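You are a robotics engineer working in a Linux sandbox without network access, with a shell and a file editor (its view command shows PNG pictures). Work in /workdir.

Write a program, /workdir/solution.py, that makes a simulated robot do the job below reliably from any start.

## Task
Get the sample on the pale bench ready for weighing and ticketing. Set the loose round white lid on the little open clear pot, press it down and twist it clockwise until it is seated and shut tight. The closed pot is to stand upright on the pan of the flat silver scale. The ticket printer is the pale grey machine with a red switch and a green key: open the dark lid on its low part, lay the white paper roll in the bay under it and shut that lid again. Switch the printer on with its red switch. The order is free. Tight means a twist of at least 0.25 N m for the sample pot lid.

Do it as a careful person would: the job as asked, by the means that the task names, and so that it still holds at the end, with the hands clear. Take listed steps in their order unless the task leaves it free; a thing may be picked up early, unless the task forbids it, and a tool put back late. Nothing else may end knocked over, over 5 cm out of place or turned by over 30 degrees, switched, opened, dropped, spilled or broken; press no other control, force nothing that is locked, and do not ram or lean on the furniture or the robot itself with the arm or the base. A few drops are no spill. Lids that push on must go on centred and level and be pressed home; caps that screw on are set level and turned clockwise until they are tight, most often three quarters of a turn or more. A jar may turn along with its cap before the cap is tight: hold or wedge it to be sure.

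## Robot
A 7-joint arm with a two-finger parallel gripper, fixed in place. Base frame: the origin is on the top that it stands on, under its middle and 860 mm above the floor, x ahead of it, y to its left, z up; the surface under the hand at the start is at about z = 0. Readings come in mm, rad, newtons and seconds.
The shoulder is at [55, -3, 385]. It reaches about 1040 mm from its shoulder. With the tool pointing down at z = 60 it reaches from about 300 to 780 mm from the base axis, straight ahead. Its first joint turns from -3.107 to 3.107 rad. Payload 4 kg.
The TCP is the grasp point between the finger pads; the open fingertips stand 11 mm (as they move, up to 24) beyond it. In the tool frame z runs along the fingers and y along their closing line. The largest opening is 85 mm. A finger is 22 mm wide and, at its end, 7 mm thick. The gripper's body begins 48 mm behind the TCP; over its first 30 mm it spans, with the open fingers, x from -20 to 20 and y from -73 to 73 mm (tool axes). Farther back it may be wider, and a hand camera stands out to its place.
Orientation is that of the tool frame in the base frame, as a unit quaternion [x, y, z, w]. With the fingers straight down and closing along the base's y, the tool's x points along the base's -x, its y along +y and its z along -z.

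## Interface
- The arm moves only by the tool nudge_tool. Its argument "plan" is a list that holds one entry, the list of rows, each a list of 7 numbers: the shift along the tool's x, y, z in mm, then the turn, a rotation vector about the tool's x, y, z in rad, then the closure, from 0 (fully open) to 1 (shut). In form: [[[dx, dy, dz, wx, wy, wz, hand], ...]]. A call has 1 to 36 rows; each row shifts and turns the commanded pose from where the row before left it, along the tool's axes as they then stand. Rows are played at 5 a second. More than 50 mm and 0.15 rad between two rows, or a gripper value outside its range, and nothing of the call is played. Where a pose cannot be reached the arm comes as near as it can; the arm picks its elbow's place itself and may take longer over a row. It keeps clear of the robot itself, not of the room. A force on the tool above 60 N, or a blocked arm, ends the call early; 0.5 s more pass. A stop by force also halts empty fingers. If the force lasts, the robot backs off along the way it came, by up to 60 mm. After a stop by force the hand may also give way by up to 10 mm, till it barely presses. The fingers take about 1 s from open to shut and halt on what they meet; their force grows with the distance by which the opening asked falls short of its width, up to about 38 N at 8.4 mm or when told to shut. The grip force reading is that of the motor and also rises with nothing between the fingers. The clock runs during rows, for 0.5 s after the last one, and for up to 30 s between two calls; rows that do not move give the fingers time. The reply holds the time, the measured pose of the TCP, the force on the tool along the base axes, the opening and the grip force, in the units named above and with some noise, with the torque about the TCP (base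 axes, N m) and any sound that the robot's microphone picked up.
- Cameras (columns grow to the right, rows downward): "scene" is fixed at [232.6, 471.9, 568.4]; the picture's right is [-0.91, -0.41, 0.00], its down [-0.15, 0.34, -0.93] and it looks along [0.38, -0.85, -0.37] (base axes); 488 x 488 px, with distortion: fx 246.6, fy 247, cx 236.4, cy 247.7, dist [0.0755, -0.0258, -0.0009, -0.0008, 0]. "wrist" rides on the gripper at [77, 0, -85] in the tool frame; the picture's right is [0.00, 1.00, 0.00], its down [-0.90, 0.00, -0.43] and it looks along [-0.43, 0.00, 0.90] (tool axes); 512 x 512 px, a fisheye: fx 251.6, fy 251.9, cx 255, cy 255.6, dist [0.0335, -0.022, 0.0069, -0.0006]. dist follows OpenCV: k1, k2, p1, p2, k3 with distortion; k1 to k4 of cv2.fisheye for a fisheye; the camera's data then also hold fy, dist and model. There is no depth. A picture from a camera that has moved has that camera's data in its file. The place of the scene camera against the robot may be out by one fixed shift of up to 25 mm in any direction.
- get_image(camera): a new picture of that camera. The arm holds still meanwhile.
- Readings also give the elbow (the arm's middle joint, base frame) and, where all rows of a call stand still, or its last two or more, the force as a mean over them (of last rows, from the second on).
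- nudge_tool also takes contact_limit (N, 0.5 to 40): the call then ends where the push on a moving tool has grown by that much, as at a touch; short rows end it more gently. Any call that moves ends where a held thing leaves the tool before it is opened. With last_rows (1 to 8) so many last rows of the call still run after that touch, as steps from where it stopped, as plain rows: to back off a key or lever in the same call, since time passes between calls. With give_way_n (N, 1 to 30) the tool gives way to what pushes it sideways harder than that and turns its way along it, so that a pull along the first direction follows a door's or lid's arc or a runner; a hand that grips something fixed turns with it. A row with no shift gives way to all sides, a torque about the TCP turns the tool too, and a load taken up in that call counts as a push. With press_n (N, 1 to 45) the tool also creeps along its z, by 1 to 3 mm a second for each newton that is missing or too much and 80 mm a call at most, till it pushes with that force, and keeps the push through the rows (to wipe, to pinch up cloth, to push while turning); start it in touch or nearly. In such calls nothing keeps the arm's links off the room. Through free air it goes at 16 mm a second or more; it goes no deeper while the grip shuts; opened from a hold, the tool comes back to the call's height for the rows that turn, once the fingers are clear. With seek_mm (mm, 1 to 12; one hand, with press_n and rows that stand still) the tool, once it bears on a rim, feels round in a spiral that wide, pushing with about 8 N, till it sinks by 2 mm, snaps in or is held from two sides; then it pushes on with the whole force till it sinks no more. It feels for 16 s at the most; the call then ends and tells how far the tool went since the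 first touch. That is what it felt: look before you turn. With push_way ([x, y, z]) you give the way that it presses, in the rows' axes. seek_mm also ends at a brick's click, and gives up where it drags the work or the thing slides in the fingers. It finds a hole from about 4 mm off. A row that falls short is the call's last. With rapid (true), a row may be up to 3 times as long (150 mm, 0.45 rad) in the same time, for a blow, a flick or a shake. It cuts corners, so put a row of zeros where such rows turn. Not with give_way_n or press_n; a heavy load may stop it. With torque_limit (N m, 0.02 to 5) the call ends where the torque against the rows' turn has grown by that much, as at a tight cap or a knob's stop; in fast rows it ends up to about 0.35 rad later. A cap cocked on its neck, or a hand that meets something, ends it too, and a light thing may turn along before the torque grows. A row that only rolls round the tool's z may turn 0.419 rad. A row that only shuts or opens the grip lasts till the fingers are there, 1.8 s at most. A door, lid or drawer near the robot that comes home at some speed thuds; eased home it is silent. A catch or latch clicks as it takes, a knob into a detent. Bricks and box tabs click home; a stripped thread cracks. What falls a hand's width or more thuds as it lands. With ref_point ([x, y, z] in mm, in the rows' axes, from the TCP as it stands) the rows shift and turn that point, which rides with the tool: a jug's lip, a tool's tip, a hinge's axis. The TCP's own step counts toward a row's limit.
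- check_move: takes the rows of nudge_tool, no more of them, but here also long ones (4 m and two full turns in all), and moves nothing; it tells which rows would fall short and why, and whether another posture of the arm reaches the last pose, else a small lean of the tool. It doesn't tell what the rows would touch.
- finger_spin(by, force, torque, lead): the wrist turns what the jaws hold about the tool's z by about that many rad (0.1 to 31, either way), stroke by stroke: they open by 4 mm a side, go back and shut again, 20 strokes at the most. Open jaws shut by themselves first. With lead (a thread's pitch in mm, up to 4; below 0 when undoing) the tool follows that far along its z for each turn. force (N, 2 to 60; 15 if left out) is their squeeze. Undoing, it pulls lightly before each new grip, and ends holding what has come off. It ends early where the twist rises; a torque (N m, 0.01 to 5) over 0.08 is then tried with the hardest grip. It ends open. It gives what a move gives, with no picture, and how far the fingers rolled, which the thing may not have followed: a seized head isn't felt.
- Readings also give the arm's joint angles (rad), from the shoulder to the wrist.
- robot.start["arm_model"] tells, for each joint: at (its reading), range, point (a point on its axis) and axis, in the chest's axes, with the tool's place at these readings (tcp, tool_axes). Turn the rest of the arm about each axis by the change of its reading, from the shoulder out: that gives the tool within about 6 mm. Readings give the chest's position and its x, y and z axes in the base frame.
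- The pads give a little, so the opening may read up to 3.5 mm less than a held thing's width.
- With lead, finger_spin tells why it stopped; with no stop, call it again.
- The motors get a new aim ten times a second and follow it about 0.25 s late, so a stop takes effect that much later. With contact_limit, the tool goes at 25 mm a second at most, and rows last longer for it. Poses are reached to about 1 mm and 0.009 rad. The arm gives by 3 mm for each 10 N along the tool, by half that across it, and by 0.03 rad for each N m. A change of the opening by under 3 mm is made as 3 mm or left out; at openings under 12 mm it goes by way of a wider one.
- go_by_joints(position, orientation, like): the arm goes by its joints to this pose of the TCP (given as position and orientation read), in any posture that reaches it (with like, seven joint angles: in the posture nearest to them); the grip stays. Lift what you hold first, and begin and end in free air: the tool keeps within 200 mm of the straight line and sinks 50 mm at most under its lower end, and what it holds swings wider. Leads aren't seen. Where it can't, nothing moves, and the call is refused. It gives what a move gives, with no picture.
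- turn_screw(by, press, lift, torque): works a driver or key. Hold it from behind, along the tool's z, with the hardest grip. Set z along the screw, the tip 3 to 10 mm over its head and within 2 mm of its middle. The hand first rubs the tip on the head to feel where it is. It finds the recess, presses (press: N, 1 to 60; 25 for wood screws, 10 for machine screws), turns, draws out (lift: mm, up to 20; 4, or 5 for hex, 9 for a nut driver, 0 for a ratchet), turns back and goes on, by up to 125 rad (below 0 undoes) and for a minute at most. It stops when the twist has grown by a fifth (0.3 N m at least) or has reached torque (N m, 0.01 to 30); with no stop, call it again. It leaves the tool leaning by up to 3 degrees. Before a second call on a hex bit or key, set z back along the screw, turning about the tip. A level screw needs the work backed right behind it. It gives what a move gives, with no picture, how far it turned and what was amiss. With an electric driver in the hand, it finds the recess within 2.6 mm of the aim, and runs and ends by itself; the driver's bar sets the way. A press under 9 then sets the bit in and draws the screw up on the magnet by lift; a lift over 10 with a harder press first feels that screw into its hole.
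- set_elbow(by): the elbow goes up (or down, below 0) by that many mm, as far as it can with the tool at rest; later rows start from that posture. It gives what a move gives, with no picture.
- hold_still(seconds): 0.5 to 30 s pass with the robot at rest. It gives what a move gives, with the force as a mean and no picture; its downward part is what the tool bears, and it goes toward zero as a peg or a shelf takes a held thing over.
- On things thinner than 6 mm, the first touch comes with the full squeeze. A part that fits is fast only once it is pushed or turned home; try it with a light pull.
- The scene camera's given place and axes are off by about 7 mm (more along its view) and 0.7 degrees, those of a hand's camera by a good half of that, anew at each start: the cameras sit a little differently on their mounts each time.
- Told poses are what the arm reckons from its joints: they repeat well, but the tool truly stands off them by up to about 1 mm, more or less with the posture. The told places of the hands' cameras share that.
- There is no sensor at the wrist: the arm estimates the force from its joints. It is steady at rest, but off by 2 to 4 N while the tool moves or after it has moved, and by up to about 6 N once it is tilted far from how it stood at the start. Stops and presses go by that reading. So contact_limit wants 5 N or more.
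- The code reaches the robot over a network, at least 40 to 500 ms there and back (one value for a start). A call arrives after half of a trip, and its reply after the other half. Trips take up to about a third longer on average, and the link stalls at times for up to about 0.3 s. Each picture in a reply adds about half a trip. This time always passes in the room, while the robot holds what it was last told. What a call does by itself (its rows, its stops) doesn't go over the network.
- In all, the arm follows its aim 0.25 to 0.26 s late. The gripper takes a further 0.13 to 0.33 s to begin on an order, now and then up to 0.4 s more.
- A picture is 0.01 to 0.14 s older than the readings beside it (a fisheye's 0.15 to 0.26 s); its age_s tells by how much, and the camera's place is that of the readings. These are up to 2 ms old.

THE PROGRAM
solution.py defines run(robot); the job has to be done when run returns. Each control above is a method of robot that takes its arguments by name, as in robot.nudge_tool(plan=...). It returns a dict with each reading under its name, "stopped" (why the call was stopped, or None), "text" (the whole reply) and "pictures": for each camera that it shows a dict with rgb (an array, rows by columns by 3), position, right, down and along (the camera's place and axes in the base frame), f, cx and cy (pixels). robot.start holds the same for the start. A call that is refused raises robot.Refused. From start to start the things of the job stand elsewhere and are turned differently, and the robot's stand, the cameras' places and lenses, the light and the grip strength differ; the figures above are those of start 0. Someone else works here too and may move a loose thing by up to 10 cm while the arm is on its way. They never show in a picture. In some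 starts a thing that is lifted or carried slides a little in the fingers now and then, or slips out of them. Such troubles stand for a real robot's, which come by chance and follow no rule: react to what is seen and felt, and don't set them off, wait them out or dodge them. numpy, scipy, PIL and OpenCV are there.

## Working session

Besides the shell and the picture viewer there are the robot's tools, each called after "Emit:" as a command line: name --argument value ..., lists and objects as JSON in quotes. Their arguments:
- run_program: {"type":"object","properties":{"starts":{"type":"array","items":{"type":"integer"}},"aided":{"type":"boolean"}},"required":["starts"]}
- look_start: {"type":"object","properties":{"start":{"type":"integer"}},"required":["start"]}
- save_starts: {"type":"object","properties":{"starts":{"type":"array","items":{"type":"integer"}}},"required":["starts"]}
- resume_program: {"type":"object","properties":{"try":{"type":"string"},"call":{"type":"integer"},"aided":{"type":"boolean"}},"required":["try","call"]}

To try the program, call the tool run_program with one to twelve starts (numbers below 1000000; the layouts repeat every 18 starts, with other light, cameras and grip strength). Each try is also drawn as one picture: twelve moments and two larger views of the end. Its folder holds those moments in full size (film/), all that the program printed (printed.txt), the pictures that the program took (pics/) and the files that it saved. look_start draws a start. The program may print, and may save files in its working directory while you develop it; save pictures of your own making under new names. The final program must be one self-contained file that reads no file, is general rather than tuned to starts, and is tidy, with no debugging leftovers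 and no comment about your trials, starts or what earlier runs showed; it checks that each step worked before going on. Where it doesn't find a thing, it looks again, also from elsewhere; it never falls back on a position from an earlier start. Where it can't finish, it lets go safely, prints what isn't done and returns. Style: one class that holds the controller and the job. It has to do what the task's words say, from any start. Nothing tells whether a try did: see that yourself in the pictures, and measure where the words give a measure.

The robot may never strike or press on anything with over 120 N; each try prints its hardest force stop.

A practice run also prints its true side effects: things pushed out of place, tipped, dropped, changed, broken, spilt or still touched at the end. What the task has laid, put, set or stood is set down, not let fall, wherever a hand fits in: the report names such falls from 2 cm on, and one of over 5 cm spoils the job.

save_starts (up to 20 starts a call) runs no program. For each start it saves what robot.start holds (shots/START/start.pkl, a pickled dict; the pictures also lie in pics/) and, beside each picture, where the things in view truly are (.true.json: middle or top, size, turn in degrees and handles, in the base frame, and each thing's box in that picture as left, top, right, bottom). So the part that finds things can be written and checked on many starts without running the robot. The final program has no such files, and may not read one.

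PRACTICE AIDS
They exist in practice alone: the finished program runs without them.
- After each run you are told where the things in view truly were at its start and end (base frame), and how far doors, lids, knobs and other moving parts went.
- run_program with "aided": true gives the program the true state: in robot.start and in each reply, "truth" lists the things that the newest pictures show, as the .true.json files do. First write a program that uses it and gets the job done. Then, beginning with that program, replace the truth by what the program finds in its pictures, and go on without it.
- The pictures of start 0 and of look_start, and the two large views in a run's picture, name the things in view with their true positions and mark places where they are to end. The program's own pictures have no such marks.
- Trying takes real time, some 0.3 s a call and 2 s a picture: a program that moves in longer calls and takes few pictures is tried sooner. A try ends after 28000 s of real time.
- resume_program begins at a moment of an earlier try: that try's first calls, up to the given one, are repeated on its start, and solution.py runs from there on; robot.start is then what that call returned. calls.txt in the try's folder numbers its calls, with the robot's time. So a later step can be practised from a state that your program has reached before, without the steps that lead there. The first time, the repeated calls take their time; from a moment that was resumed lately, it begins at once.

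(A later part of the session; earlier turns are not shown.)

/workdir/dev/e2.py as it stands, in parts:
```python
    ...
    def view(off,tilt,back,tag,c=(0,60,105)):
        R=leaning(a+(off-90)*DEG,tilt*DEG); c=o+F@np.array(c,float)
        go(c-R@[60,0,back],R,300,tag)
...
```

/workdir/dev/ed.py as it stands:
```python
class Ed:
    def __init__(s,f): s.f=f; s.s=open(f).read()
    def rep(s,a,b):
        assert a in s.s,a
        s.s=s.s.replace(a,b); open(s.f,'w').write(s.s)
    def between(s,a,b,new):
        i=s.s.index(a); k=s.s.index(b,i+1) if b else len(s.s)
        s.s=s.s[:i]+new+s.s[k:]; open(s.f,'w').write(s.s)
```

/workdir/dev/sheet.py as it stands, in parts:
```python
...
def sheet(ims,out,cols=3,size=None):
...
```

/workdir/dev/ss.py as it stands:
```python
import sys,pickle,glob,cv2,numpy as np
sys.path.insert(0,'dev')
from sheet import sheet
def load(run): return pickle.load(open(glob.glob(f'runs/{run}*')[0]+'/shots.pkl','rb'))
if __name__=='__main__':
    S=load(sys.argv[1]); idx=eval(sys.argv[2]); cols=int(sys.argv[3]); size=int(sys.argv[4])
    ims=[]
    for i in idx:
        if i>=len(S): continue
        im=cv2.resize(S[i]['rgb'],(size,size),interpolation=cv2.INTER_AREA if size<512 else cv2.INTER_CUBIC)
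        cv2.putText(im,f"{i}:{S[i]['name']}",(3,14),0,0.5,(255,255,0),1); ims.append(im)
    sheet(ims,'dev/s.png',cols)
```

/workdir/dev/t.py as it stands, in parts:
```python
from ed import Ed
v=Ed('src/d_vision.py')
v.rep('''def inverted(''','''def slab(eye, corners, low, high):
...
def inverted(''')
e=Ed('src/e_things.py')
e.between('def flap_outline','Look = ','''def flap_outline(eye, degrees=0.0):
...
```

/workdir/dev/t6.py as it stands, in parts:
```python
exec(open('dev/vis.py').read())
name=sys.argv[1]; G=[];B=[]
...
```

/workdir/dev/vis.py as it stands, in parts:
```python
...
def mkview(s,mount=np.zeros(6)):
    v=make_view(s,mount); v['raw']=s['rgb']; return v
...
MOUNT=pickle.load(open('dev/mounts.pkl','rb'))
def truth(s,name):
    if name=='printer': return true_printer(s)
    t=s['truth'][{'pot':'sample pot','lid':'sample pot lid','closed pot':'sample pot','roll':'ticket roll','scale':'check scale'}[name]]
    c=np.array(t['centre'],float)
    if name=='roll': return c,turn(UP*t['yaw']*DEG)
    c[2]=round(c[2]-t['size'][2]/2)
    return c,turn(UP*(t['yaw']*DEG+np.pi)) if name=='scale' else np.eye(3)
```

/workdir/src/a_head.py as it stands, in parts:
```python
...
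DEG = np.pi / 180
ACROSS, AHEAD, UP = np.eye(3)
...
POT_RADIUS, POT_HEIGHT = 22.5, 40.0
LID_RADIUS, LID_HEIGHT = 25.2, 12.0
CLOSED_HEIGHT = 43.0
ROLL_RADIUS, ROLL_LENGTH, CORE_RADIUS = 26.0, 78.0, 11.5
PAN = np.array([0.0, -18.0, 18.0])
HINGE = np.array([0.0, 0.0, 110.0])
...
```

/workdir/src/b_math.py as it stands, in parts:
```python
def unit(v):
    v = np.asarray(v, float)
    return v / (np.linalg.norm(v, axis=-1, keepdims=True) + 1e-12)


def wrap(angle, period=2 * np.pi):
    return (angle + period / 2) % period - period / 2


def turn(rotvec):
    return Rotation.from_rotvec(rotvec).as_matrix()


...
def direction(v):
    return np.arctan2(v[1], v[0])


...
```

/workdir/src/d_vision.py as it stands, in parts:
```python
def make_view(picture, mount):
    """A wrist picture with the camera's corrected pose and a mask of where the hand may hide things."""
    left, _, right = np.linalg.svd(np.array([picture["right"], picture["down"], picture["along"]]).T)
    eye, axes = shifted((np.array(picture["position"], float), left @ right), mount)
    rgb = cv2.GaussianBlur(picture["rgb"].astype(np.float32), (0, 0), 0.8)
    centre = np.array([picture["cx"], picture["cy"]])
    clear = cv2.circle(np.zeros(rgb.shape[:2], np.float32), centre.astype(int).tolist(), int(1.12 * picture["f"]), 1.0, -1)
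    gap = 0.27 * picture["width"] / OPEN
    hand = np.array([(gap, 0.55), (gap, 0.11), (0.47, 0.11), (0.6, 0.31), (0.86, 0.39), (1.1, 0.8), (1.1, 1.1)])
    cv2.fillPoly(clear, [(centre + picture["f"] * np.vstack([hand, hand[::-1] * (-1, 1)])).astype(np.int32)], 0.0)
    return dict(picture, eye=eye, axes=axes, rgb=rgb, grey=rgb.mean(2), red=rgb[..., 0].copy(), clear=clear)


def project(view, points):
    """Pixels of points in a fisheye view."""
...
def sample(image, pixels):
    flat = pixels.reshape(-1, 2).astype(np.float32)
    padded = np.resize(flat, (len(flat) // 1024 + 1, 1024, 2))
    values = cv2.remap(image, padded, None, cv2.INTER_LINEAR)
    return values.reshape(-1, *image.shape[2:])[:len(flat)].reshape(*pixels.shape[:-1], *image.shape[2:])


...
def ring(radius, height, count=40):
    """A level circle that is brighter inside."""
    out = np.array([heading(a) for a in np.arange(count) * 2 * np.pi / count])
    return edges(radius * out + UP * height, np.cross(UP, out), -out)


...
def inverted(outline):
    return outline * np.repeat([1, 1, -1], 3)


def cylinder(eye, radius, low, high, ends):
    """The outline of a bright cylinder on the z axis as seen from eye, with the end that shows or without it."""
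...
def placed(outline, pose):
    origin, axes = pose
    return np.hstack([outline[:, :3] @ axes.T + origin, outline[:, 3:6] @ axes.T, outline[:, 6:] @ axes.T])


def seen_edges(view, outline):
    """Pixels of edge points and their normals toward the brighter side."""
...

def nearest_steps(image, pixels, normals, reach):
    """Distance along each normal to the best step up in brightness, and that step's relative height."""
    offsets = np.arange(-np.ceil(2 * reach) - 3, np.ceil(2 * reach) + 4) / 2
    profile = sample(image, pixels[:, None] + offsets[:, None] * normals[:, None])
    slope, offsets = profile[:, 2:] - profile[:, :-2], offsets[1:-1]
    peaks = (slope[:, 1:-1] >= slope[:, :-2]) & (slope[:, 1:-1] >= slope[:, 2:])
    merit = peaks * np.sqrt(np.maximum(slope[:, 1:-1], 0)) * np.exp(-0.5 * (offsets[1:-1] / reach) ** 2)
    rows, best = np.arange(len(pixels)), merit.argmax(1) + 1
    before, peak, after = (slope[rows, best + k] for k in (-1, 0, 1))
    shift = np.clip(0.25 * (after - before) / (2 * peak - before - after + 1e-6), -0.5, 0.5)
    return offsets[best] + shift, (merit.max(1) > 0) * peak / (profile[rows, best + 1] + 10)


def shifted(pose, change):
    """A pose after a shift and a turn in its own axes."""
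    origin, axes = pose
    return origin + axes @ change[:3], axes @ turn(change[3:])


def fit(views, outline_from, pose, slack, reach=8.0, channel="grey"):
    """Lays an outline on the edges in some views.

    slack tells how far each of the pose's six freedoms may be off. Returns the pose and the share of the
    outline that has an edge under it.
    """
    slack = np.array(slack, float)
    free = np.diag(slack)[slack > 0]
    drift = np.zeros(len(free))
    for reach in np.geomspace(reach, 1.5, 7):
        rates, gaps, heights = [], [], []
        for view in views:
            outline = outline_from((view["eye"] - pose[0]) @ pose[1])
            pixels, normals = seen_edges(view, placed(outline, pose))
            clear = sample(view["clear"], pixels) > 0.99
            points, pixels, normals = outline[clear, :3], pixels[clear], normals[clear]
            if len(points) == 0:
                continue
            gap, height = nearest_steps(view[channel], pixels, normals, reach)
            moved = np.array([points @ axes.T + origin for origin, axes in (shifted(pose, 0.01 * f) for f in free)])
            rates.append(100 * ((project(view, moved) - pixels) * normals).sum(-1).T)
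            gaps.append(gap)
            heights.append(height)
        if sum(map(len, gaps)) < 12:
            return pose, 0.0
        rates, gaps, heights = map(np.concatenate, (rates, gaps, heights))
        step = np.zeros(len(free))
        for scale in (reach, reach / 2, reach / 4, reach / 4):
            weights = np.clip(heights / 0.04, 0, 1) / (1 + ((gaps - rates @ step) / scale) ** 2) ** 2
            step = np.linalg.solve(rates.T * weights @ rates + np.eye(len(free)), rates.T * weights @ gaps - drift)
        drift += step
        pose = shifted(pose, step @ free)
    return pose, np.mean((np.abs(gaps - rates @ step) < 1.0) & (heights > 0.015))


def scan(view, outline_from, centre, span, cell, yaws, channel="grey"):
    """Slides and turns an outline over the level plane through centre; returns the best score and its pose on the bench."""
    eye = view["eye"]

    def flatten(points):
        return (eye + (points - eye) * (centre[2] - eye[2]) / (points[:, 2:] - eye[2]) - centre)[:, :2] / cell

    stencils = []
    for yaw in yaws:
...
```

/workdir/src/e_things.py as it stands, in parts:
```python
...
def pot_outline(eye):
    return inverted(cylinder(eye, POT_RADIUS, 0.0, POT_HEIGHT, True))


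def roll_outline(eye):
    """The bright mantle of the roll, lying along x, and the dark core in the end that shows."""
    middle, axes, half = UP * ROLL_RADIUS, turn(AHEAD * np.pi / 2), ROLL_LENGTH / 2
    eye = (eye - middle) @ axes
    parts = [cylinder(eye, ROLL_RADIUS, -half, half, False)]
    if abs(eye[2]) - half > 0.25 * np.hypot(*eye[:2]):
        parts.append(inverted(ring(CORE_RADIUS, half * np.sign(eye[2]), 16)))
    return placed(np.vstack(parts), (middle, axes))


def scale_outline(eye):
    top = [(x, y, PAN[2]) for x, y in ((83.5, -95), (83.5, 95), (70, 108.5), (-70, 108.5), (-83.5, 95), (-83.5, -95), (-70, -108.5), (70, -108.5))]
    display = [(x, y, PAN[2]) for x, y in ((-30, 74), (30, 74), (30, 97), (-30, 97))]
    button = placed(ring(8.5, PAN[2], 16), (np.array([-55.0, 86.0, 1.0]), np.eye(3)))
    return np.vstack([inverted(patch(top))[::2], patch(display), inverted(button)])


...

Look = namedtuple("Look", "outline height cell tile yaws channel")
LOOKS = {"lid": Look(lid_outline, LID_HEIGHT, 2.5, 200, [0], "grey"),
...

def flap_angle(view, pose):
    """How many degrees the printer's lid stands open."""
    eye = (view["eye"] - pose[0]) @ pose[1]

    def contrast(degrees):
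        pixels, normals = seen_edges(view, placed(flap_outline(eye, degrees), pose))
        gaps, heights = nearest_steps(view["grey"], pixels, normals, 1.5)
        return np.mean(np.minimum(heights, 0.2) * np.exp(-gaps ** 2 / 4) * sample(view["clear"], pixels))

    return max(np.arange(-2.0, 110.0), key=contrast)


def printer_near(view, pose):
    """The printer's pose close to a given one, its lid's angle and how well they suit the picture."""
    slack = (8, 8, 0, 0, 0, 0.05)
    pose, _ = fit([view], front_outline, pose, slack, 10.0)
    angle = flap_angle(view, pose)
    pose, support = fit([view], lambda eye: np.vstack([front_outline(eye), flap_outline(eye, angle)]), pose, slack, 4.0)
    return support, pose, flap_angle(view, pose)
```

View /workdir/dev/s.png

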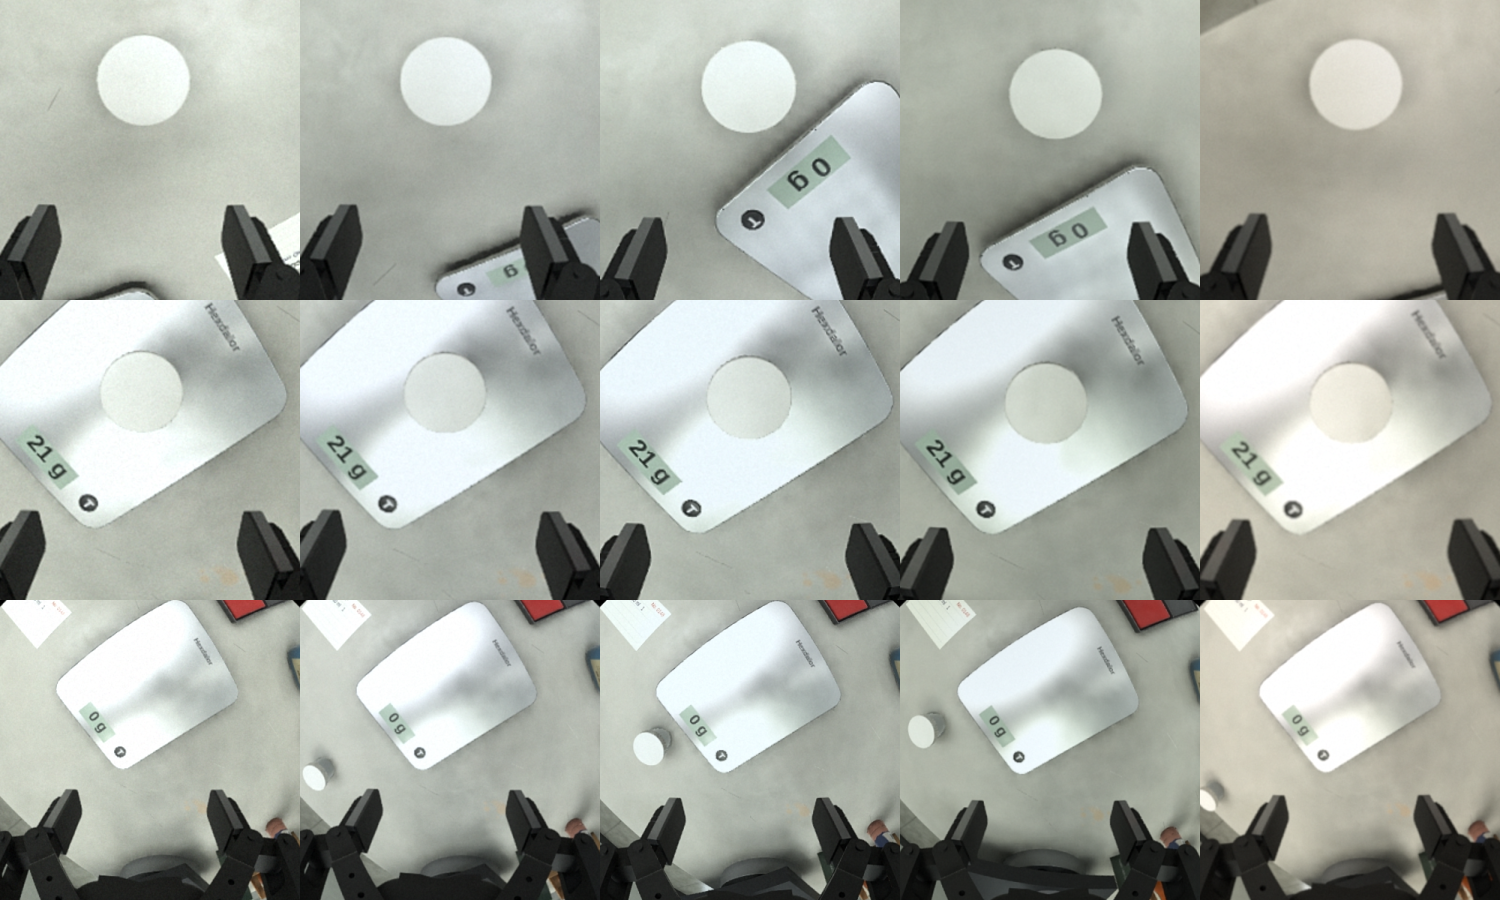

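```bash
cd /workdir && PYTHONPATH=dev python3 - <<'E'
from ed import Ed
e=Ed('src/d_vision.py')
e.rep('''def nearest_steps(image, pixels, normals, reach):
    """Distance along each normal to the best step up in brightness, and that step's relative height."""''','''def nearest_steps(image, pixels, normals, reach, signed=True):
    """Distance along each normal to the best step up in brightness (or either way), and that step's relative height."""''')
e.rep('''    slope, offsets = profile[:, 2:] - profile[:, :-2], offsets[1:-1]
''','''    slope, offsets = profile[:, 2:] - profile[:, :-2], offsets[1:-1]
    slope = slope if signed else np.abs(slope)
''')
e.rep('''def fit(views, outline_from, pose, slack, reach=8.0, channel="grey"):
    """Lays an outline on the edges in some views.
''','''def fit(view, outline_from, pose, slack, reach, channel="grey", signed=True):
    """Lays an outline on the edges in a view, searching so many pixels from it.
''')
e.between('''        rates, gaps, heights = [], [], []''','''        step = np.zeros(len(free))''','''        outline = outline_from((view["eye"] - pose[0]) @ pose[1])
        pixels, normals = seen_edges(view, placed(outline, pose))
        clear = sample(view["clear"], pixels) > 0.99
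        if clear.sum() < max(12, 0.4 * len(outline)):
            return pose, 0.0
        points, pixels, normals = outline[clear, :3], pixels[clear], normals[clear]
        gaps, heights = nearest_steps(view[channel], pixels, normals, reach, signed)
        moved = np.array([points @ axes.T + origin for origin, axes in (shifted(pose, 0.01 * f) for f in free)])
        rates = 100 * ((project(view, moved) - pixels) * normals).sum(-1).T
''')
e.between('''def scan(''',None,'''def doubled(vectors):
    """Flat vectors with their angles doubled, so that opposite ones become alike."""
    x, y = np.moveaxis(vectors, -1, 0)
    return np.stack([x * x - y * y, 2 * x * y], -1) / (np.hypot(x, y)[..., None] + 1e-9)


def scan(view, look, origin, span):
    """Slides and turns a thing's outline over a level square round origin; returns the best score and its pose."""
    eye, centre, yaws = view["eye"], origin + UP * look.height, np.multiply(look.yaws, DEG)

    def flatten(points):
        return (eye + (points - eye) * (centre[2] - eye[2]) / (points[:, 2:] - eye[2]) - centre)[:, :2] / look.cell

    stencils = []
    for yaw in yaws:
        outline = placed(look.outline((eye - origin) @ turn(UP * yaw)), (origin, turn(UP * yaw)))
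        spots, along, brighter = (flatten(outline[:, :3] + step) for step in (0.0, outline[:, 3:6], outline[:, 6:]))
        normals = unit(along - spots)[:, ::-1] * [1, -1]
        stencils.append((np.rint(spots).astype(int), normals * np.sign(((brighter - spots) * normals).sum(1, keepdims=True))))
    margin, half = max(np.abs(spots).max() for spots, _ in stencils), int(span / look.cell / 2) + 1
    steps = np.arange(-half - margin, half + margin + 1) * look.cell
    pixels = project(view, centre + steps[:, None, None] * ACROSS + steps[None, :, None] * AHEAD)
    blur = max(0.3, 0.5 * look.cell * view["f"] / np.linalg.norm(centre - eye))
    plane = np.log(sample(cv2.GaussianBlur(view[look.channel], (0, 0), blur), pixels) + 10)
    slope = np.dstack(np.gradient(cv2.GaussianBlur(plane, (0, 0), 0.7)))
    slope *= (sample(view["clear"], pixels) / (np.linalg.norm(slope, axis=2) + 0.008))[..., None]
    slope = (slope if look.signed else doubled(slope)).astype(np.float32)
    best = (0.0, None)
    for yaw, (spots, normals) in zip(yaws, stencils):
        kernel = np.zeros((2 * margin + 1, 2 * margin + 1, 2), np.float32)
        np.add.at(kernel, tuple(spots.T + margin), (normals if look.signed else doubled(normals)) / len(spots))
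        scores = cv2.matchTemplate(slope, kernel, cv2.TM_CCORR)
        if scores.max() > best[0]:
            offset = (np.array(np.unravel_index(scores.argmax(), scores.shape)) - half) * look.cell
            best = (scores.max(), (origin + np.append(offset, 0.0), turn(UP * yaw)))
    return best
''')
e.rep('''    return dict(picture, eye=eye, axes=axes, rgb=rgb, grey=rgb.mean(2), red=rgb[..., 0].copy(), clear=clear)''',
'''    grey = rgb.mean(2)
    return dict(picture, eye=eye, axes=axes, rgb=rgb, grey=grey, red=rgb[..., 0].copy(), clear=clear, pale=np.percentile(grey[clear > 0], 85))''')

e=Ed('src/e_things.py')
e.between('def roll_outline','def scale_outline','''def roll_outline(eye):
    """The bright mantle of the roll, lying along x, and the dark core in the end that shows."""
    axes, half = turn(AHEAD * np.pi / 2), ROLL_LENGTH / 2
    outline = placed(cylinder(eye @ axes, ROLL_RADIUS, -half, half, False), (0.0, axes))
    return np.vstack([outline, core_outline(eye, 16)]) if abs(eye[0]) - half > 0.25 * np.hypot(*eye[1:]) else outline


def core_outline(eye, count=48):
    return placed(inverted(ring(CORE_RADIUS, ROLL_LENGTH / 2 * np.sign(eye[0]), count)), (0.0, turn(AHEAD * np.pi / 2)))


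''')
e.between('Look = namedtuple','def flap_angle','''Look = namedtuple("Look", "outline rests height cell tile yaws surety channel signed", defaults=("grey", True))
Sighting = namedtuple("Sighting", "merit pose")
LOOKS = {"lid": Look(lid_outline, [0.0], LID_HEIGHT, 2.5, 200, [0], 0.5),
         "closed pot": Look(closed_outline, [0.0, PAN[2]], CLOSED_HEIGHT, 2.5, 200, [0], 0.4, signed=False),
         "pot": Look(pot_outline, [0.0], POT_HEIGHT / 2, 2.5, 150, [0], 0.4, "red"),
         "roll": Look(roll_outline, [ROLL_RADIUS], 0.0, 3.0, 200, range(0, 180, 10), 0.3),
         "scale": Look(scale_outline, [0.0], PAN[2], 5.0, 1000, range(0, 360, 5), 0.35),
         "printer": Look(flap_outline, [0.0], HINGE[2], 5.0, 1000, range(0, 360, 5), 0.45)}


def colour(view, points):
    """The median colour at some points."""
    return np.median(sample(view["rgb"], project(view, points)), axis=0)


def coloured_like(name, view, pose):
    """Whether a small thing at this pose has pale ground round it and is white or, the open pot, greyer than that ground."""
    if name in ("scale", "printer"):
        return True
    ground = colour(view, pose[0] * [1, 1, 0] + ring(65.0, 0.0)[:, :3])
    own = colour(view, pose[0] + ring(12.0, ROLL_RADIUS if name == "roll" else LOOKS[name].height)[:, :3]) / (ground + 1)
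    least, most = {"pot": (0.55, 1.0), "closed pot": (0.7, 2.0)}.get(name, (1.0, 2.0))
    return ground.mean() > 0.62 * view["pale"] and least < own.mean() < most and np.ptp(own) < 0.25


def sightings(name, view, centre, span):
    """The places within a square of the bench where a view shows a thing, the likeliest first."""
    look = LOOKS[name]
    count = int(np.ceil(span / look.tile))
    steps = (np.arange(count) - (count - 1) / 2) * span / count
    found = [scan(view, look, np.array([centre[0] + x, centre[1] + y, z]), span / count) for x, y, z in product(steps, steps, look.rests)]
    found = [(score, pose) for score, pose in found if score > look.surety and coloured_like(name, view, pose)]
    results = []
    for score, pose in sorted(found, key=lambda item: -item[0])[:4]:
        reach = max(2.5, 2 * look.cell * view["f"] / np.linalg.norm(pose[0] - view["eye"]))
        pose, support = fit(view, look.outline, pose, (6, 6, 0, 0, 0, 0.1 * (len(look.yaws) > 1)), reach, look.channel, look.signed)
        if score * support > look.surety:
            results.append(Sighting(score * support, pose))
    return sorted(results, key=lambda sighting: -sighting.merit)


''')
e.rep('fit([view], front','fit(view, front'); e.rep('fit([view], lambda','fit(view, lambda')
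e=Ed('dev/vis.py'); e.rep("if name=='roll': return c,turn","if name=='roll': return c,turn")
E
cat > dev/t4.py <<'E'
exec(open('dev/vis.py').read())
import time
for name in sys.argv[1].split(','):
  t0=time.time()
  for r in sys.argv[2:]:
    S=load(r); V=[s for s in S if s['name']=='survey'][:6]; T=truth(V[-1],name); good=[];bad=[]
    for s in V:
        v=mkview(s)
        for m,p in sightings(name,v,v['eye'],1000):
            e=np.linalg.norm((p[0]-T[0])[:2]); a=wrap(direction(p[1][:,0])-direction(T[1][:,0]),np.pi if name=='roll' else 2*np.pi)/DEG
            (good if e<25 and abs(a)<20 else bad).append((round(m*100),round(e)))
    print(name,r[4:],'good',*sorted(good)[::-1][:4],'bad',*sorted(bad)[::-1][:3])
  print('%.1f s'%((time.time()-t0)/len(sys.argv[2:])))
E
cat > dev/t7.py <<'E'
exec(open('dev/vis.py').read())
for name in sys.argv[1].split(','):
  out=[]
  for r in sys.argv[2:]:
    for s in load(r):
        if s['name']!=name: continue
        v=mkview(s,MOUNT.get(r,s.get('mount'))); T=truth(s,name); L=sightings(name,v,T[0]+(20,-13,0),280)
        if not L: out.append(r[9:]+' none'); continue
        m,p=L[0]; a=wrap(direction(p[1][:,0])-direction(T[1][:,0]),np.pi if name=='roll' else 2*np.pi)/DEG
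        far=[round(x.merit*100) for x in L if np.linalg.norm(x.pose[0]-p[0])>10]
        out.append('%s m%d %s %.1f %s'%(r[9:],m*100,((p[0]-T[0])@s['tool'][1]).round(1),a,far or ''))
  print(name,' | '.join(out))
E
R="021_start19 021_start21 021_start23 021_start26 021_start30"; python3 dev/t4.py lid,pot,roll,scale,printer $R; python3 dev/t7.py "lid,pot,roll,scale,closed pot" $R 020_start13 020_start14
```

```text
lid start19 good (90, 9) (89, 13) (89, 8) (82, 9) bad
lid start21 good (91, 5) (89, 7) (88, 7) (86, 5) bad
lid start23 good (89, 12) (89, 3) (85, 6) (82, 6) bad
lid start26 good (90, 4) (89, 2) (79, 6) (72, 3) bad
lid start30 good (92, 4) (91, 5) (88, 7) bad
0.8 s
pot start19 good (87, 14) (84, 9) (78, 8) bad
pot start21 good (50, 5) bad
pot start23 good (87, 16) (86, 10) (82, 5) (78, 10) bad
pot start26 good (83, 4) (79, 4) (78, 2) (69, 3) bad (42, 386)
pot start30 good (88, 4) (81, 4) (78, 2) bad
1.4 s
roll start19 good (61, 9) (52, 15) bad (44, 119) (38, 549) (33, 702)
roll start21 good (50, 4) (44, 8) bad (43, 221) (31, 610) (31, 242)
roll start23 good (63, 6) (60, 3) bad (43, 329) (39, 639)
roll start26 good (55, 1) (50, 5) bad (52, 877) (41, 560) (32, 625)
roll start30 good (65, 6) (53, 4) (53, 4) (52, 4) bad (42, 243) (41, 686) (39, 389)
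6.9 s
scale start19 good (77, 9) (68, 8) bad
scale start21 good (75, 7) (66, 5) bad
scale start23 good (57, 5) (55, 7) bad
scale start26 good (73, 3) (71, 4) bad
scale start30 good (88, 3) (78, 3) (44, 5) bad
2.3 s
printer start19 good (84, 7) (57, 7) bad
printer start21 good (87, 3) (84, 8) bad
printer start23 good (81, 3) (56, 4) bad
printer start26 good (78, 2) (63, 6) bad
printer start30 good (61, 3) bad
2.4 s
lid 19 m92 [-0.1 -0.2 -0. ] 0.0  | 21 m92 [-0.8 -0.4  0. ] 0.0  | 23 m92 [ 0.  -0.1  0. ] 0.0  | 26 m92 [-0.2 -1.1  0. ] 0.0  | 13 m92 [-0.   0.8  0. ] 0.0  | 14 m92 [0.4 0.2 0. ] 0.0 
pot 19 none | 21 none | 21 none | 21 none | 21 none | 23 none | 26 none | 13 none | 13 none | 14 none
roll 19 m51 [-0.4  0.3  0.1] 0.7  | 21 m37 [-0.1 -0.9  0. ] -0.4  | 23 m68 [-0.6 -0.3  0.1] -0.8  | 26 m47 [ 0.7  0.9 -0. ] 0.6  | 13 m38 [ 0.2  0.7 -0. ] 0.3  | 14 m65 [-0.7  0.5  0.1] 0.9 
scale 19 m78 [-0.  -0.1 -0. ] -0.1  | 21 m77 [0.  0.8 0. ] -0.0  | 23 m76 [ 0.6  0.2 -0. ] -0.1  | 26 m74 [ 0.4 -0.2  0. ] 0.1  | 26 m74 [ 0.3 -0.2  0. ] -0.0  | 26 m73 [ 0.3 -0.2  0. ] -0.0  | 26 m74 [ 0.3 -0.1  0. ] -0.1  | 26 m73 [ 0.4 -0.2  0. ] 0.0  | 13 m76 [ 1.3 -0.3  0. ] 0.0  | 14 m80 [-0.1 -1.1  0. ] 0.2 
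closed pot 19 m90 [-0.2 -0.3  0. ] 0.0  | 19 m88 [-0.2 -0.7 -0. ] 0.0  | 19 m45 [-1.   0.6 -0. ] 0.0  | 21 m91 [-0.9  0.8  0. ] 0.0  | 21 m87 [0.7 0.8 0. ] 0.0  | 21 m50 [ 0.1  0.6 -0. ] 0.0  | 23 m91 [-0.1 -0.   0. ] 0.0  | 23 m89 [-0.2  0.2 -0. ] 0.0  | 23 m50 [-0.6  0.6 -0. ] 0.0  | 26 m90 [-0.4 -0.2  0. ] 0.0  | 26 none | 13 m90 [ 0.2  1.1 -0. ] 0.0  | 13 m89 [ 0.7 -0.2  0. ] 0.0  | 13 m55 [ 0.2  0.2 -0. ] 0.0  | 14 m90 [ 0.2  0.5 -0. ] 0.0  | 14 m88 [ 0.  -1.1 -0. ] 0.0  | 14 m47 [-0.   0.1 -0. ] 0.0 
```

```bash
cd /workdir && python3 - <<'E'
exec(open('dev/vis.py').read())
R="021_start19 021_start21 021_start23 021_start26 021_start30 020_start13 020_start14".split()
def crop(v,p,name,half=70):
    look=LOOKS[name]; c=p[0]; px=project(v,c+UP*look.height); d=np.linalg.norm(v['eye']-c)
    h=half*250/d; M=np.float32([[h/100,0,px[0]-h],[0,h/100,px[1]-h]])
    im=cv2.warpAffine(v['raw'],M,(200,200),flags=cv2.INTER_CUBIC|cv2.WARP_INVERSE_MAP)
    for q in project(v,placed(look.outline((v['eye']-c)@p[1]),p)[::2,:3]):
        q=((q-px+h)*100/h).round().astype(int)
        if 0<=q.min() and q.max()<200: im[q[1],q[0]]=(255,0,0)
    return im
open('dev/vis.py','a').write('''
def crop(v,p,name,half=70):
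    look=LOOKS[name]; c=p[0]; px=project(v,c+UP*look.height); d=np.linalg.norm(v['eye']-c)
    h=half*250/d; M=np.float32([[h/100,0,px[0]-h],[0,h/100,px[1]-h]])
    im=cv2.warpAffine(v['raw'],M,(200,200),flags=cv2.INTER_CUBIC|cv2.WARP_INVERSE_MAP)
    for q in project(v,placed(look.outline((v['eye']-c)@p[1]),p)[::2,:3]):
        q=((q-px+h)*100/h).round().astype(int)
        if 0<=q.min() and q.max()<200: im[q[1],q[0]]=(255,0,0)
    return im
''')
A=[];B=[];C=[]
for r in R:
    S=load(r)
    for s in S:
        v=mkview(s,MOUNT[r])
        if s['name']=='pot' and r[:3]=='021':
            T=truth(s,'pot'); g=colour(v,T[0]+ring(65,0)[:,:3]); print(r,g.round(),(colour(v,T[0]+ring(12,20)[:,:3])/g).round(2),v['pale'].round(),scan(v,LOOKS['pot'],T[0],100)[0])
        if s['name']=='roll': A.append(crop(v,truth(s,'roll'),'roll'))
        if s['name']=='survey' and r[:3]=='021':
            T=truth([x for x in S if x['name']=='survey'][5],'roll')
            for m,p in sightings('roll',v,v['eye'],1000):
                im=crop(v,p,'roll'); cv2.putText(im,'%d'%(m*100),(3,14),0,0.5,(255,0,0),1)
                (B if np.linalg.norm(p[0]-T[0])<25 else C).append(im)
sheet((A+A)[:8]+B[:8]+C[:16],'dev/s.png',8)
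E
```

```text
021_start19 [185. 190. 178.] [0.82 0.84 0.87] 199.0 0.69075596
021_start21 [182. 188. 179.] [0.93 0.94 0.98] 202.0 0.5953249
021_start21 [179. 185. 177.] [0.87 0.89 0.92] 188.0 0.7246312
021_start21 [185. 192. 182.] [0.89 0.91 0.94] 197.0 0.7948606
021_start21 [183. 189. 182.] [0.85 0.86 0.89] 199.0 0.5341929
021_start23 [204. 211. 201.] [0.88 0.9  0.93] 228.0 0.742991
021_start26 [184. 184. 174.] [0.86 0.87 0.91] 198.0 0.6788174
```

View /workdir/dev/s.png

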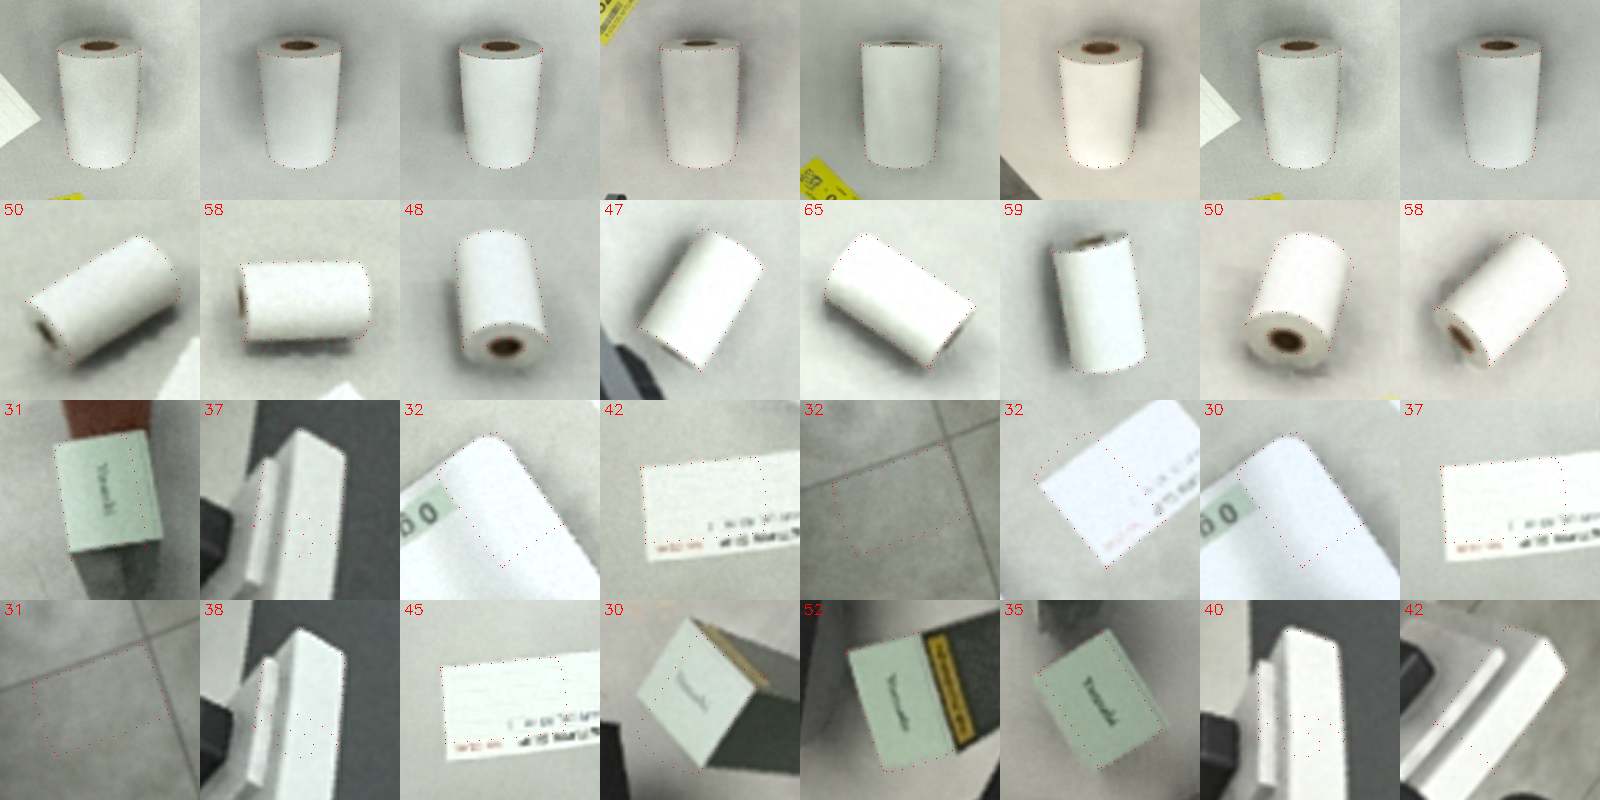

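```bash
cd /workdir && python3 - <<'E'
exec(open('dev/vis.py').read())
R="021_start19 021_start21 021_start23 021_start26 020_start13 020_start14".split()
A=[];B=[]
for r in R:
    S=load(r); s=[s for s in S if s['name']=='pot'][-1]
    v=mkview(s,MOUNT[r]); T=truth(s,'pot')
    sc,p=scan(v,LOOKS['pot'],T[0],100); q,su=fit(v,pot_outline,p,(6,6,0,0,0,0),9,'red')
    print(r,round(sc,2),(p[0]-T[0]).round(1),(q[0]-T[0]).round(1),su, (v['eye']-T[0]).round())
    px=project(v,T[0]+UP*30); h=55; M=np.float32([[h/130,0,px[0]-h],[0,h/130,px[1]-h]])
    im=cv2.warpAffine(v['raw'],M,(260,260),flags=cv2.INTER_CUBIC|cv2.WARP_INVERSE_MAP)
    im=np.clip((im.astype(float)-np.median(im))*3+150,0,255).astype(np.uint8); A.append(im.copy())
    for q in project(v,placed(pot_outline(v['eye']-T[0]),T)[:,:3]):
        q=((q-px+h)*130/h).round().astype(int)
        if 0<=q.min() and q.max()<259: im[q[1]:q[1]+2,q[0]:q[0]+2]=(255,0,0)
    B.append(im)
sheet(A+B,'dev/s.png',6)
E
```

```text
021_start19 0.69 [0.  2.5 0. ] [-0.8  1.1  0. ] 0.3 [ -7.  11. 157.]
021_start21 0.53 [-5.  0.  0.] [-2.1 -2.5  0. ] 0.25 [ -8.  10. 160.]
021_start23 0.74 [0.  2.5 0. ] [-0.8  0.4  0. ] 0.325 [ -8.  13. 153.]
021_start26 0.68 [-5.  0.  0.] [-1.4 -1.6  0. ] 0.3 [-18.  -3. 158.]
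020_start13 0.55 [0. 5. 0.] [2.1 3.  0. ] 0.325 [-17.   1. 154.]
020_start14 0.7 [-2.5  2.5  0. ] [-1.4  1.   0. ] 0.375 [-13.   8. 157.]
```

View /workdir/dev/s.png

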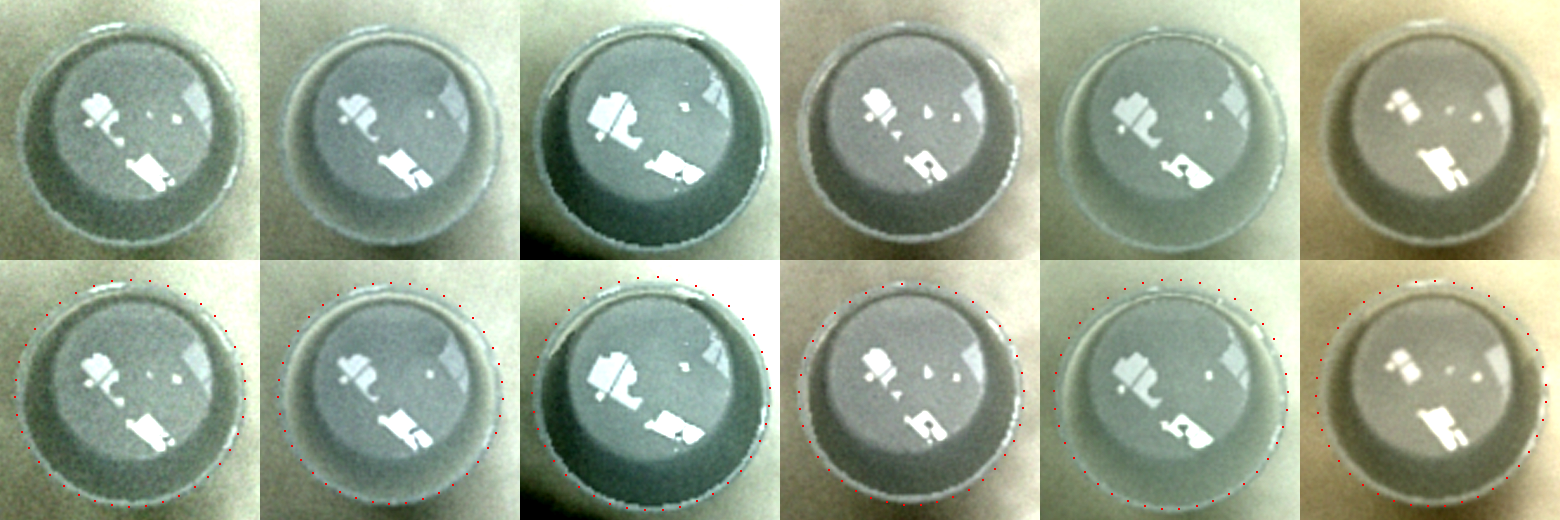

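```bash
cd /workdir && python3 - <<'E'
exec(open('dev/vis.py').read())
R="021_start19 021_start21 021_start23 021_start26 020_start13 020_start14".split()
A=[];B=[]
rs=np.arange(19,26.1,0.5); print('r',rs)
for r in R:
    S=load(r); s=[s for s in S if s['name']=='pot'][-1]
    v=mkview(s,MOUNT[r]); T=truth(s,'pot')
    w=np.log((v['rgb'][...,0]+10)/(v['rgb'][...,2]+10))
    px=project(v,T[0]+UP*30); h=70; M=np.float32([[h/130,0,px[0]-h],[0,h/130,px[1]-h]])
    im=cv2.warpAffine(w,M,(260,260),flags=cv2.INTER_CUBIC|cv2.WARP_INVERSE_MAP)
    A.append(np.clip((im-np.median(im))*1500+128,0,255).astype(np.uint8))
    P=np.array([project(v,T[0]+ring(q,40,200)[:,:3]) for q in rs])
    g=np.log(sample(v['grey'],P)).mean(1); c=sample(w,P).mean(1)
    print(r[9:],'g',((g-g[-1])*100).round().astype(int),'c',((c-c[-1])*1000).round().astype(int))
    s=[x for x in S if x['name']=='survey']; s=min(s,key=lambda x:np.linalg.norm(project(mkview(x),truth(x,'pot')[0])-(256,200)) if 'sample pot' in x['truth'] else 1e9)
    v=mkview(s); T=truth(s,'pot'); w=np.log((v['rgb'][...,0]+10)/(v['rgb'][...,2]+10))
    px=project(v,T[0]+UP*30); h=50; M=np.float32([[h/130,0,px[0]-h],[0,h/130,px[1]-h]])
    im=cv2.warpAffine(w,M,(260,260),flags=cv2.INTER_CUBIC|cv2.WARP_INVERSE_MAP)
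    B.append(np.clip((im-np.median(im))*1500+128,0,255).astype(np.uint8))
sheet(A+B,'dev/s.png',6)
E
```

```text
r [19.  19.5 20.  20.5 21.  21.5 22.  22.5 23.  23.5 24.  24.5 25.  25.5 26. ]
19 g [-13 -12  -9  -6  -3   1   1   0  -1  -1  -1  -1   0   0   0] c [-31 -28 -30 -35 -42 -44 -39 -28 -16  -7  -3  -1   0   0   0]
21 g [-4 -1  1  2  2  2  2  1  0 -1 -1 -1  0  0  0] c [-23 -21 -22 -28 -35 -40 -37 -29 -18  -9  -3  -1  -1   0   0]
23 g [-16 -14 -12 -10  -7  -3   0   1   0   0   0   0   0   0   0] c [-32 -30 -32 -37 -42 -42 -36 -27 -17  -9  -4  -2  -1   0   0]
26 g [-10 -10  -9  -5   1   3   2   1   0  -1  -1  -1   0   0   0] c [-39 -37 -37 -39 -44 -46 -42 -31 -17  -7  -2  -1   0   0   0]
13 g [-6 -3 -2 -2 -2 -1  0  0  0  0 -1 -1  0  0  0] c [-27 -27 -29 -33 -36 -35 -32 -27 -19 -12  -5  -2  -1   0   0]
14 g [-11 -10  -8  -5  -2   0   1   0  -1  -1  -1  -1  -1   0   0] c [-37 -35 -36 -39 -43 -45 -41 -31 -19 -10  -4  -2   0   0   0]
```

View /workdir/dev/s.png

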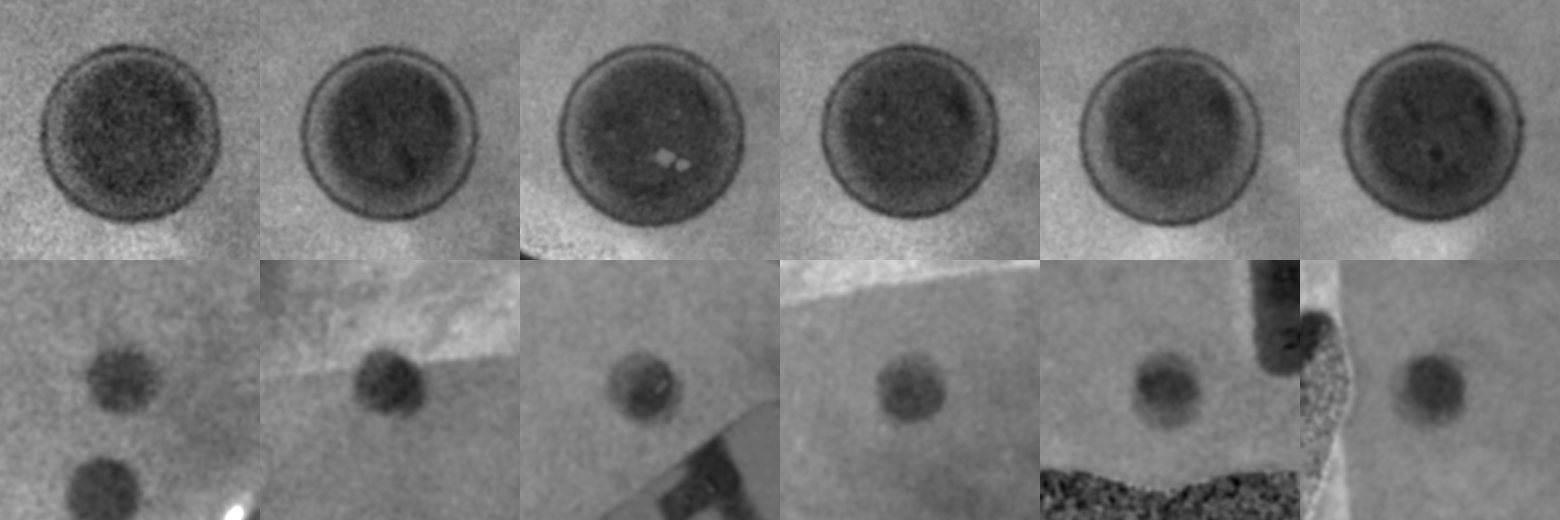

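```bash
cd /workdir && PYTHONPATH=dev python3 - <<'E'
from ed import Ed
e=Ed('src/d_vision.py')
e.rep('''    """A wrist picture with the camera's corrected pose and a mask of where the hand may hide things."""''','''    """A wrist picture with the camera's corrected pose, its brightness, its red against its blue, and where the hand hides nothing."""''')
e.rep('''    return dict(picture, eye=eye, axes=axes, rgb=rgb, grey=grey, red=rgb[..., 0].copy(), clear=clear, pale=np.percentile(grey[clear > 0], 85))''',
'''    warmth = 200 * cv2.GaussianBlur((rgb[..., 0] + 30) / (rgb[..., 2] + 30), (0, 0), 0.7) ** 4
    return dict(picture, eye=eye, axes=axes, rgb=rgb, grey=grey, warmth=warmth, clear=clear, pale=np.percentile(grey[clear > 0], 85))''')
e=Ed('src/e_things.py')
e.rep('0.4, "red")','0.4, "warmth")')
e.between('def coloured_like','def sightings','''def core_missing(view, pose):
    """Whether the end of a supposed roll is in sight and has no dark brown core."""
    eye = (view["eye"] - pose[0]) @ pose[1]
    if abs(eye[0]) - ROLL_LENGTH / 2 < 0.2 * np.hypot(*eye[1:]):
        return False
    core = placed(core_outline(eye), pose)[:, :3]
    inside = colour(view, (core + core.mean(0)) / 2) / (colour(view, pose[0][None]) + 1)
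    return inside.mean() > 0.6 or inside[0] < 1.1 * inside[2]


def coloured_like(name, view, pose):
    """Whether a small thing at this pose has pale ground round it and is white or, the open pot, greyer than that ground."""
    if name in ("scale", "printer"):
        return True
    ground = sample(view["rgb"], project(view, pose[0] * [1, 1, 0] + ring(60.0, 0.0)[:, :3]))
    own = colour(view, pose[0] + ring(12.0, ROLL_RADIUS if name == "roll" else LOOKS[name].height)[:, :3]) / (np.median(ground, axis=0) + 1)
    least, most = {"pot": (0.55, 1.05), "closed pot": (0.7, 2.0)}.get(name, (1.0, 2.0))
    return np.percentile(ground.mean(1), 40) > 0.6 * view["pale"] and least < own.mean() < most and np.ptp(own) < 0.15


''')
e.rep('''        if score * support > look.surety:''','''        if score * support > look.surety and not (name == "roll" and core_missing(view, pose)):''')
E
R="021_start19 021_start21 021_start23 021_start26 021_start30"; python3 dev/t4.py pot,roll $R; python3 dev/t7.py "pot,roll" $R 020_start13 020_start14
```

```text
pot start19 good (51, 13) bad
pot start21 good (58, 10) (55, 8) bad
pot start23 good (58, 6) (46, 20) (43, 11) bad
pot start26 good (49, 2) (49, 1) bad
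pot start30 good (52, 1) (44, 13) (41, 8) bad
1.1 s
roll start19 good (61, 9) (52, 15) bad (44, 119) (31, 597) (31, 243)
roll start21 good (50, 4) (44, 8) bad (43, 221) (31, 610) (31, 242)
roll start23 good (63, 6) (60, 3) bad (43, 329)
roll start26 good (55, 1) (50, 5) bad
roll start30 good (65, 6) (53, 4) (53, 4) (52, 4) bad (42, 243) (41, 686) (31, 382)
6.0 s
pot 19 none | 21 m49 [-0.3  0.3 -0. ] 0.0  | 21 m49 [-1.9  2.4 -0. ] 0.0  | 21 none | 21 none | 23 none | 26 none | 13 m40 [ 0.6  0.  -0. ] 0.0  | 13 none | 14 none
roll 19 m51 [-0.4  0.3  0.1] 0.7  | 21 m37 [-0.1 -0.9  0. ] -0.4  | 23 m68 [-0.6 -0.3  0.1] -0.8  | 26 m47 [ 0.7  0.9 -0. ] 0.6  | 13 m38 [ 0.2  0.7 -0. ] 0.3  | 14 m65 [-0.7  0.5  0.1] 0.9 
```

```bash
cd /workdir && cat > dev/t8.py <<'E'
exec(open('dev/vis.py').read())
R="021_start19 021_start21 021_start23 021_start26 020_start13 020_start14".split()
for r in R:
    S=load(r); s=[s for s in S if s['name']=='pot'][-1]
    v=mkview(s,MOUNT[r]); T=truth(s,'pot')
    sc,p=scan(v,LOOKS['pot'],T[0]+(1,1,0),100)
    out=[]
    for reach in (9,5,3):
        q,su=fit(v,pot_outline,p,(6,6,0,0,0,0),reach,'warmth'); out.append('%s %.2f'%((q[0]-T[0])[:2].round(1),su))
    px,n=seen_edges(v,placed(pot_outline(v['eye']-T[0]),T)); g,h=nearest_steps(v['warmth'],px,n,1.5)
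    print(r[9:],round(sc,2),(p[0]-T[0])[:2].round(1),*out,np.percentile(g,[10,50,90]).round(1),np.percentile(h,[10,50,90]).round(3))
E
python3 dev/t8.py
```

```text
19 0.84 [ 1.  -1.5] [ 0.5 -0.3] 0.90 [ 0.5 -0.3] 0.88 [ 0.5 -0.3] 0.93 [-0.8  0.3  1.6] [0.03 0.04 0.06]
21 0.81 [ 1.  -1.5] [ 0.4 -0.7] 0.80 [ 0.4 -0.7] 0.78 [ 0.4 -0.7] 0.75 [-0.5  0.6  1.7] [0.03 0.04 0.05]
23 0.85 [ 1.  -1.5] [ 0.5 -0.5] 1.00 [ 0.6 -0.5] 1.00 [ 0.6 -0.5] 1.00 [-1.4  0.1  1.8] [0.03 0.04 0.06]
26 0.85 [-1.5 -1.5] [-0.3 -0.1] 0.97 [-0.3 -0.2] 0.97 [-0.3 -0.2] 0.97 [-0.4  0.5  1.4] [0.03 0.04 0.06]
13 0.81 [ 1.  -1.5] [ 1.1 -0.1] 1.00 [ 1.1 -0.1] 0.97 [ 1.1 -0.1] 0.97 [-2.2 -0.1  1.9] [0.   0.03 0.05]
14 0.85 [1. 1.] [0.4 0.3] 0.80 [0.4 0.3] 0.80 [0.4 0.4] 0.88 [-0.7  0.8  1.9] [0.03 0.04 0.06]
```

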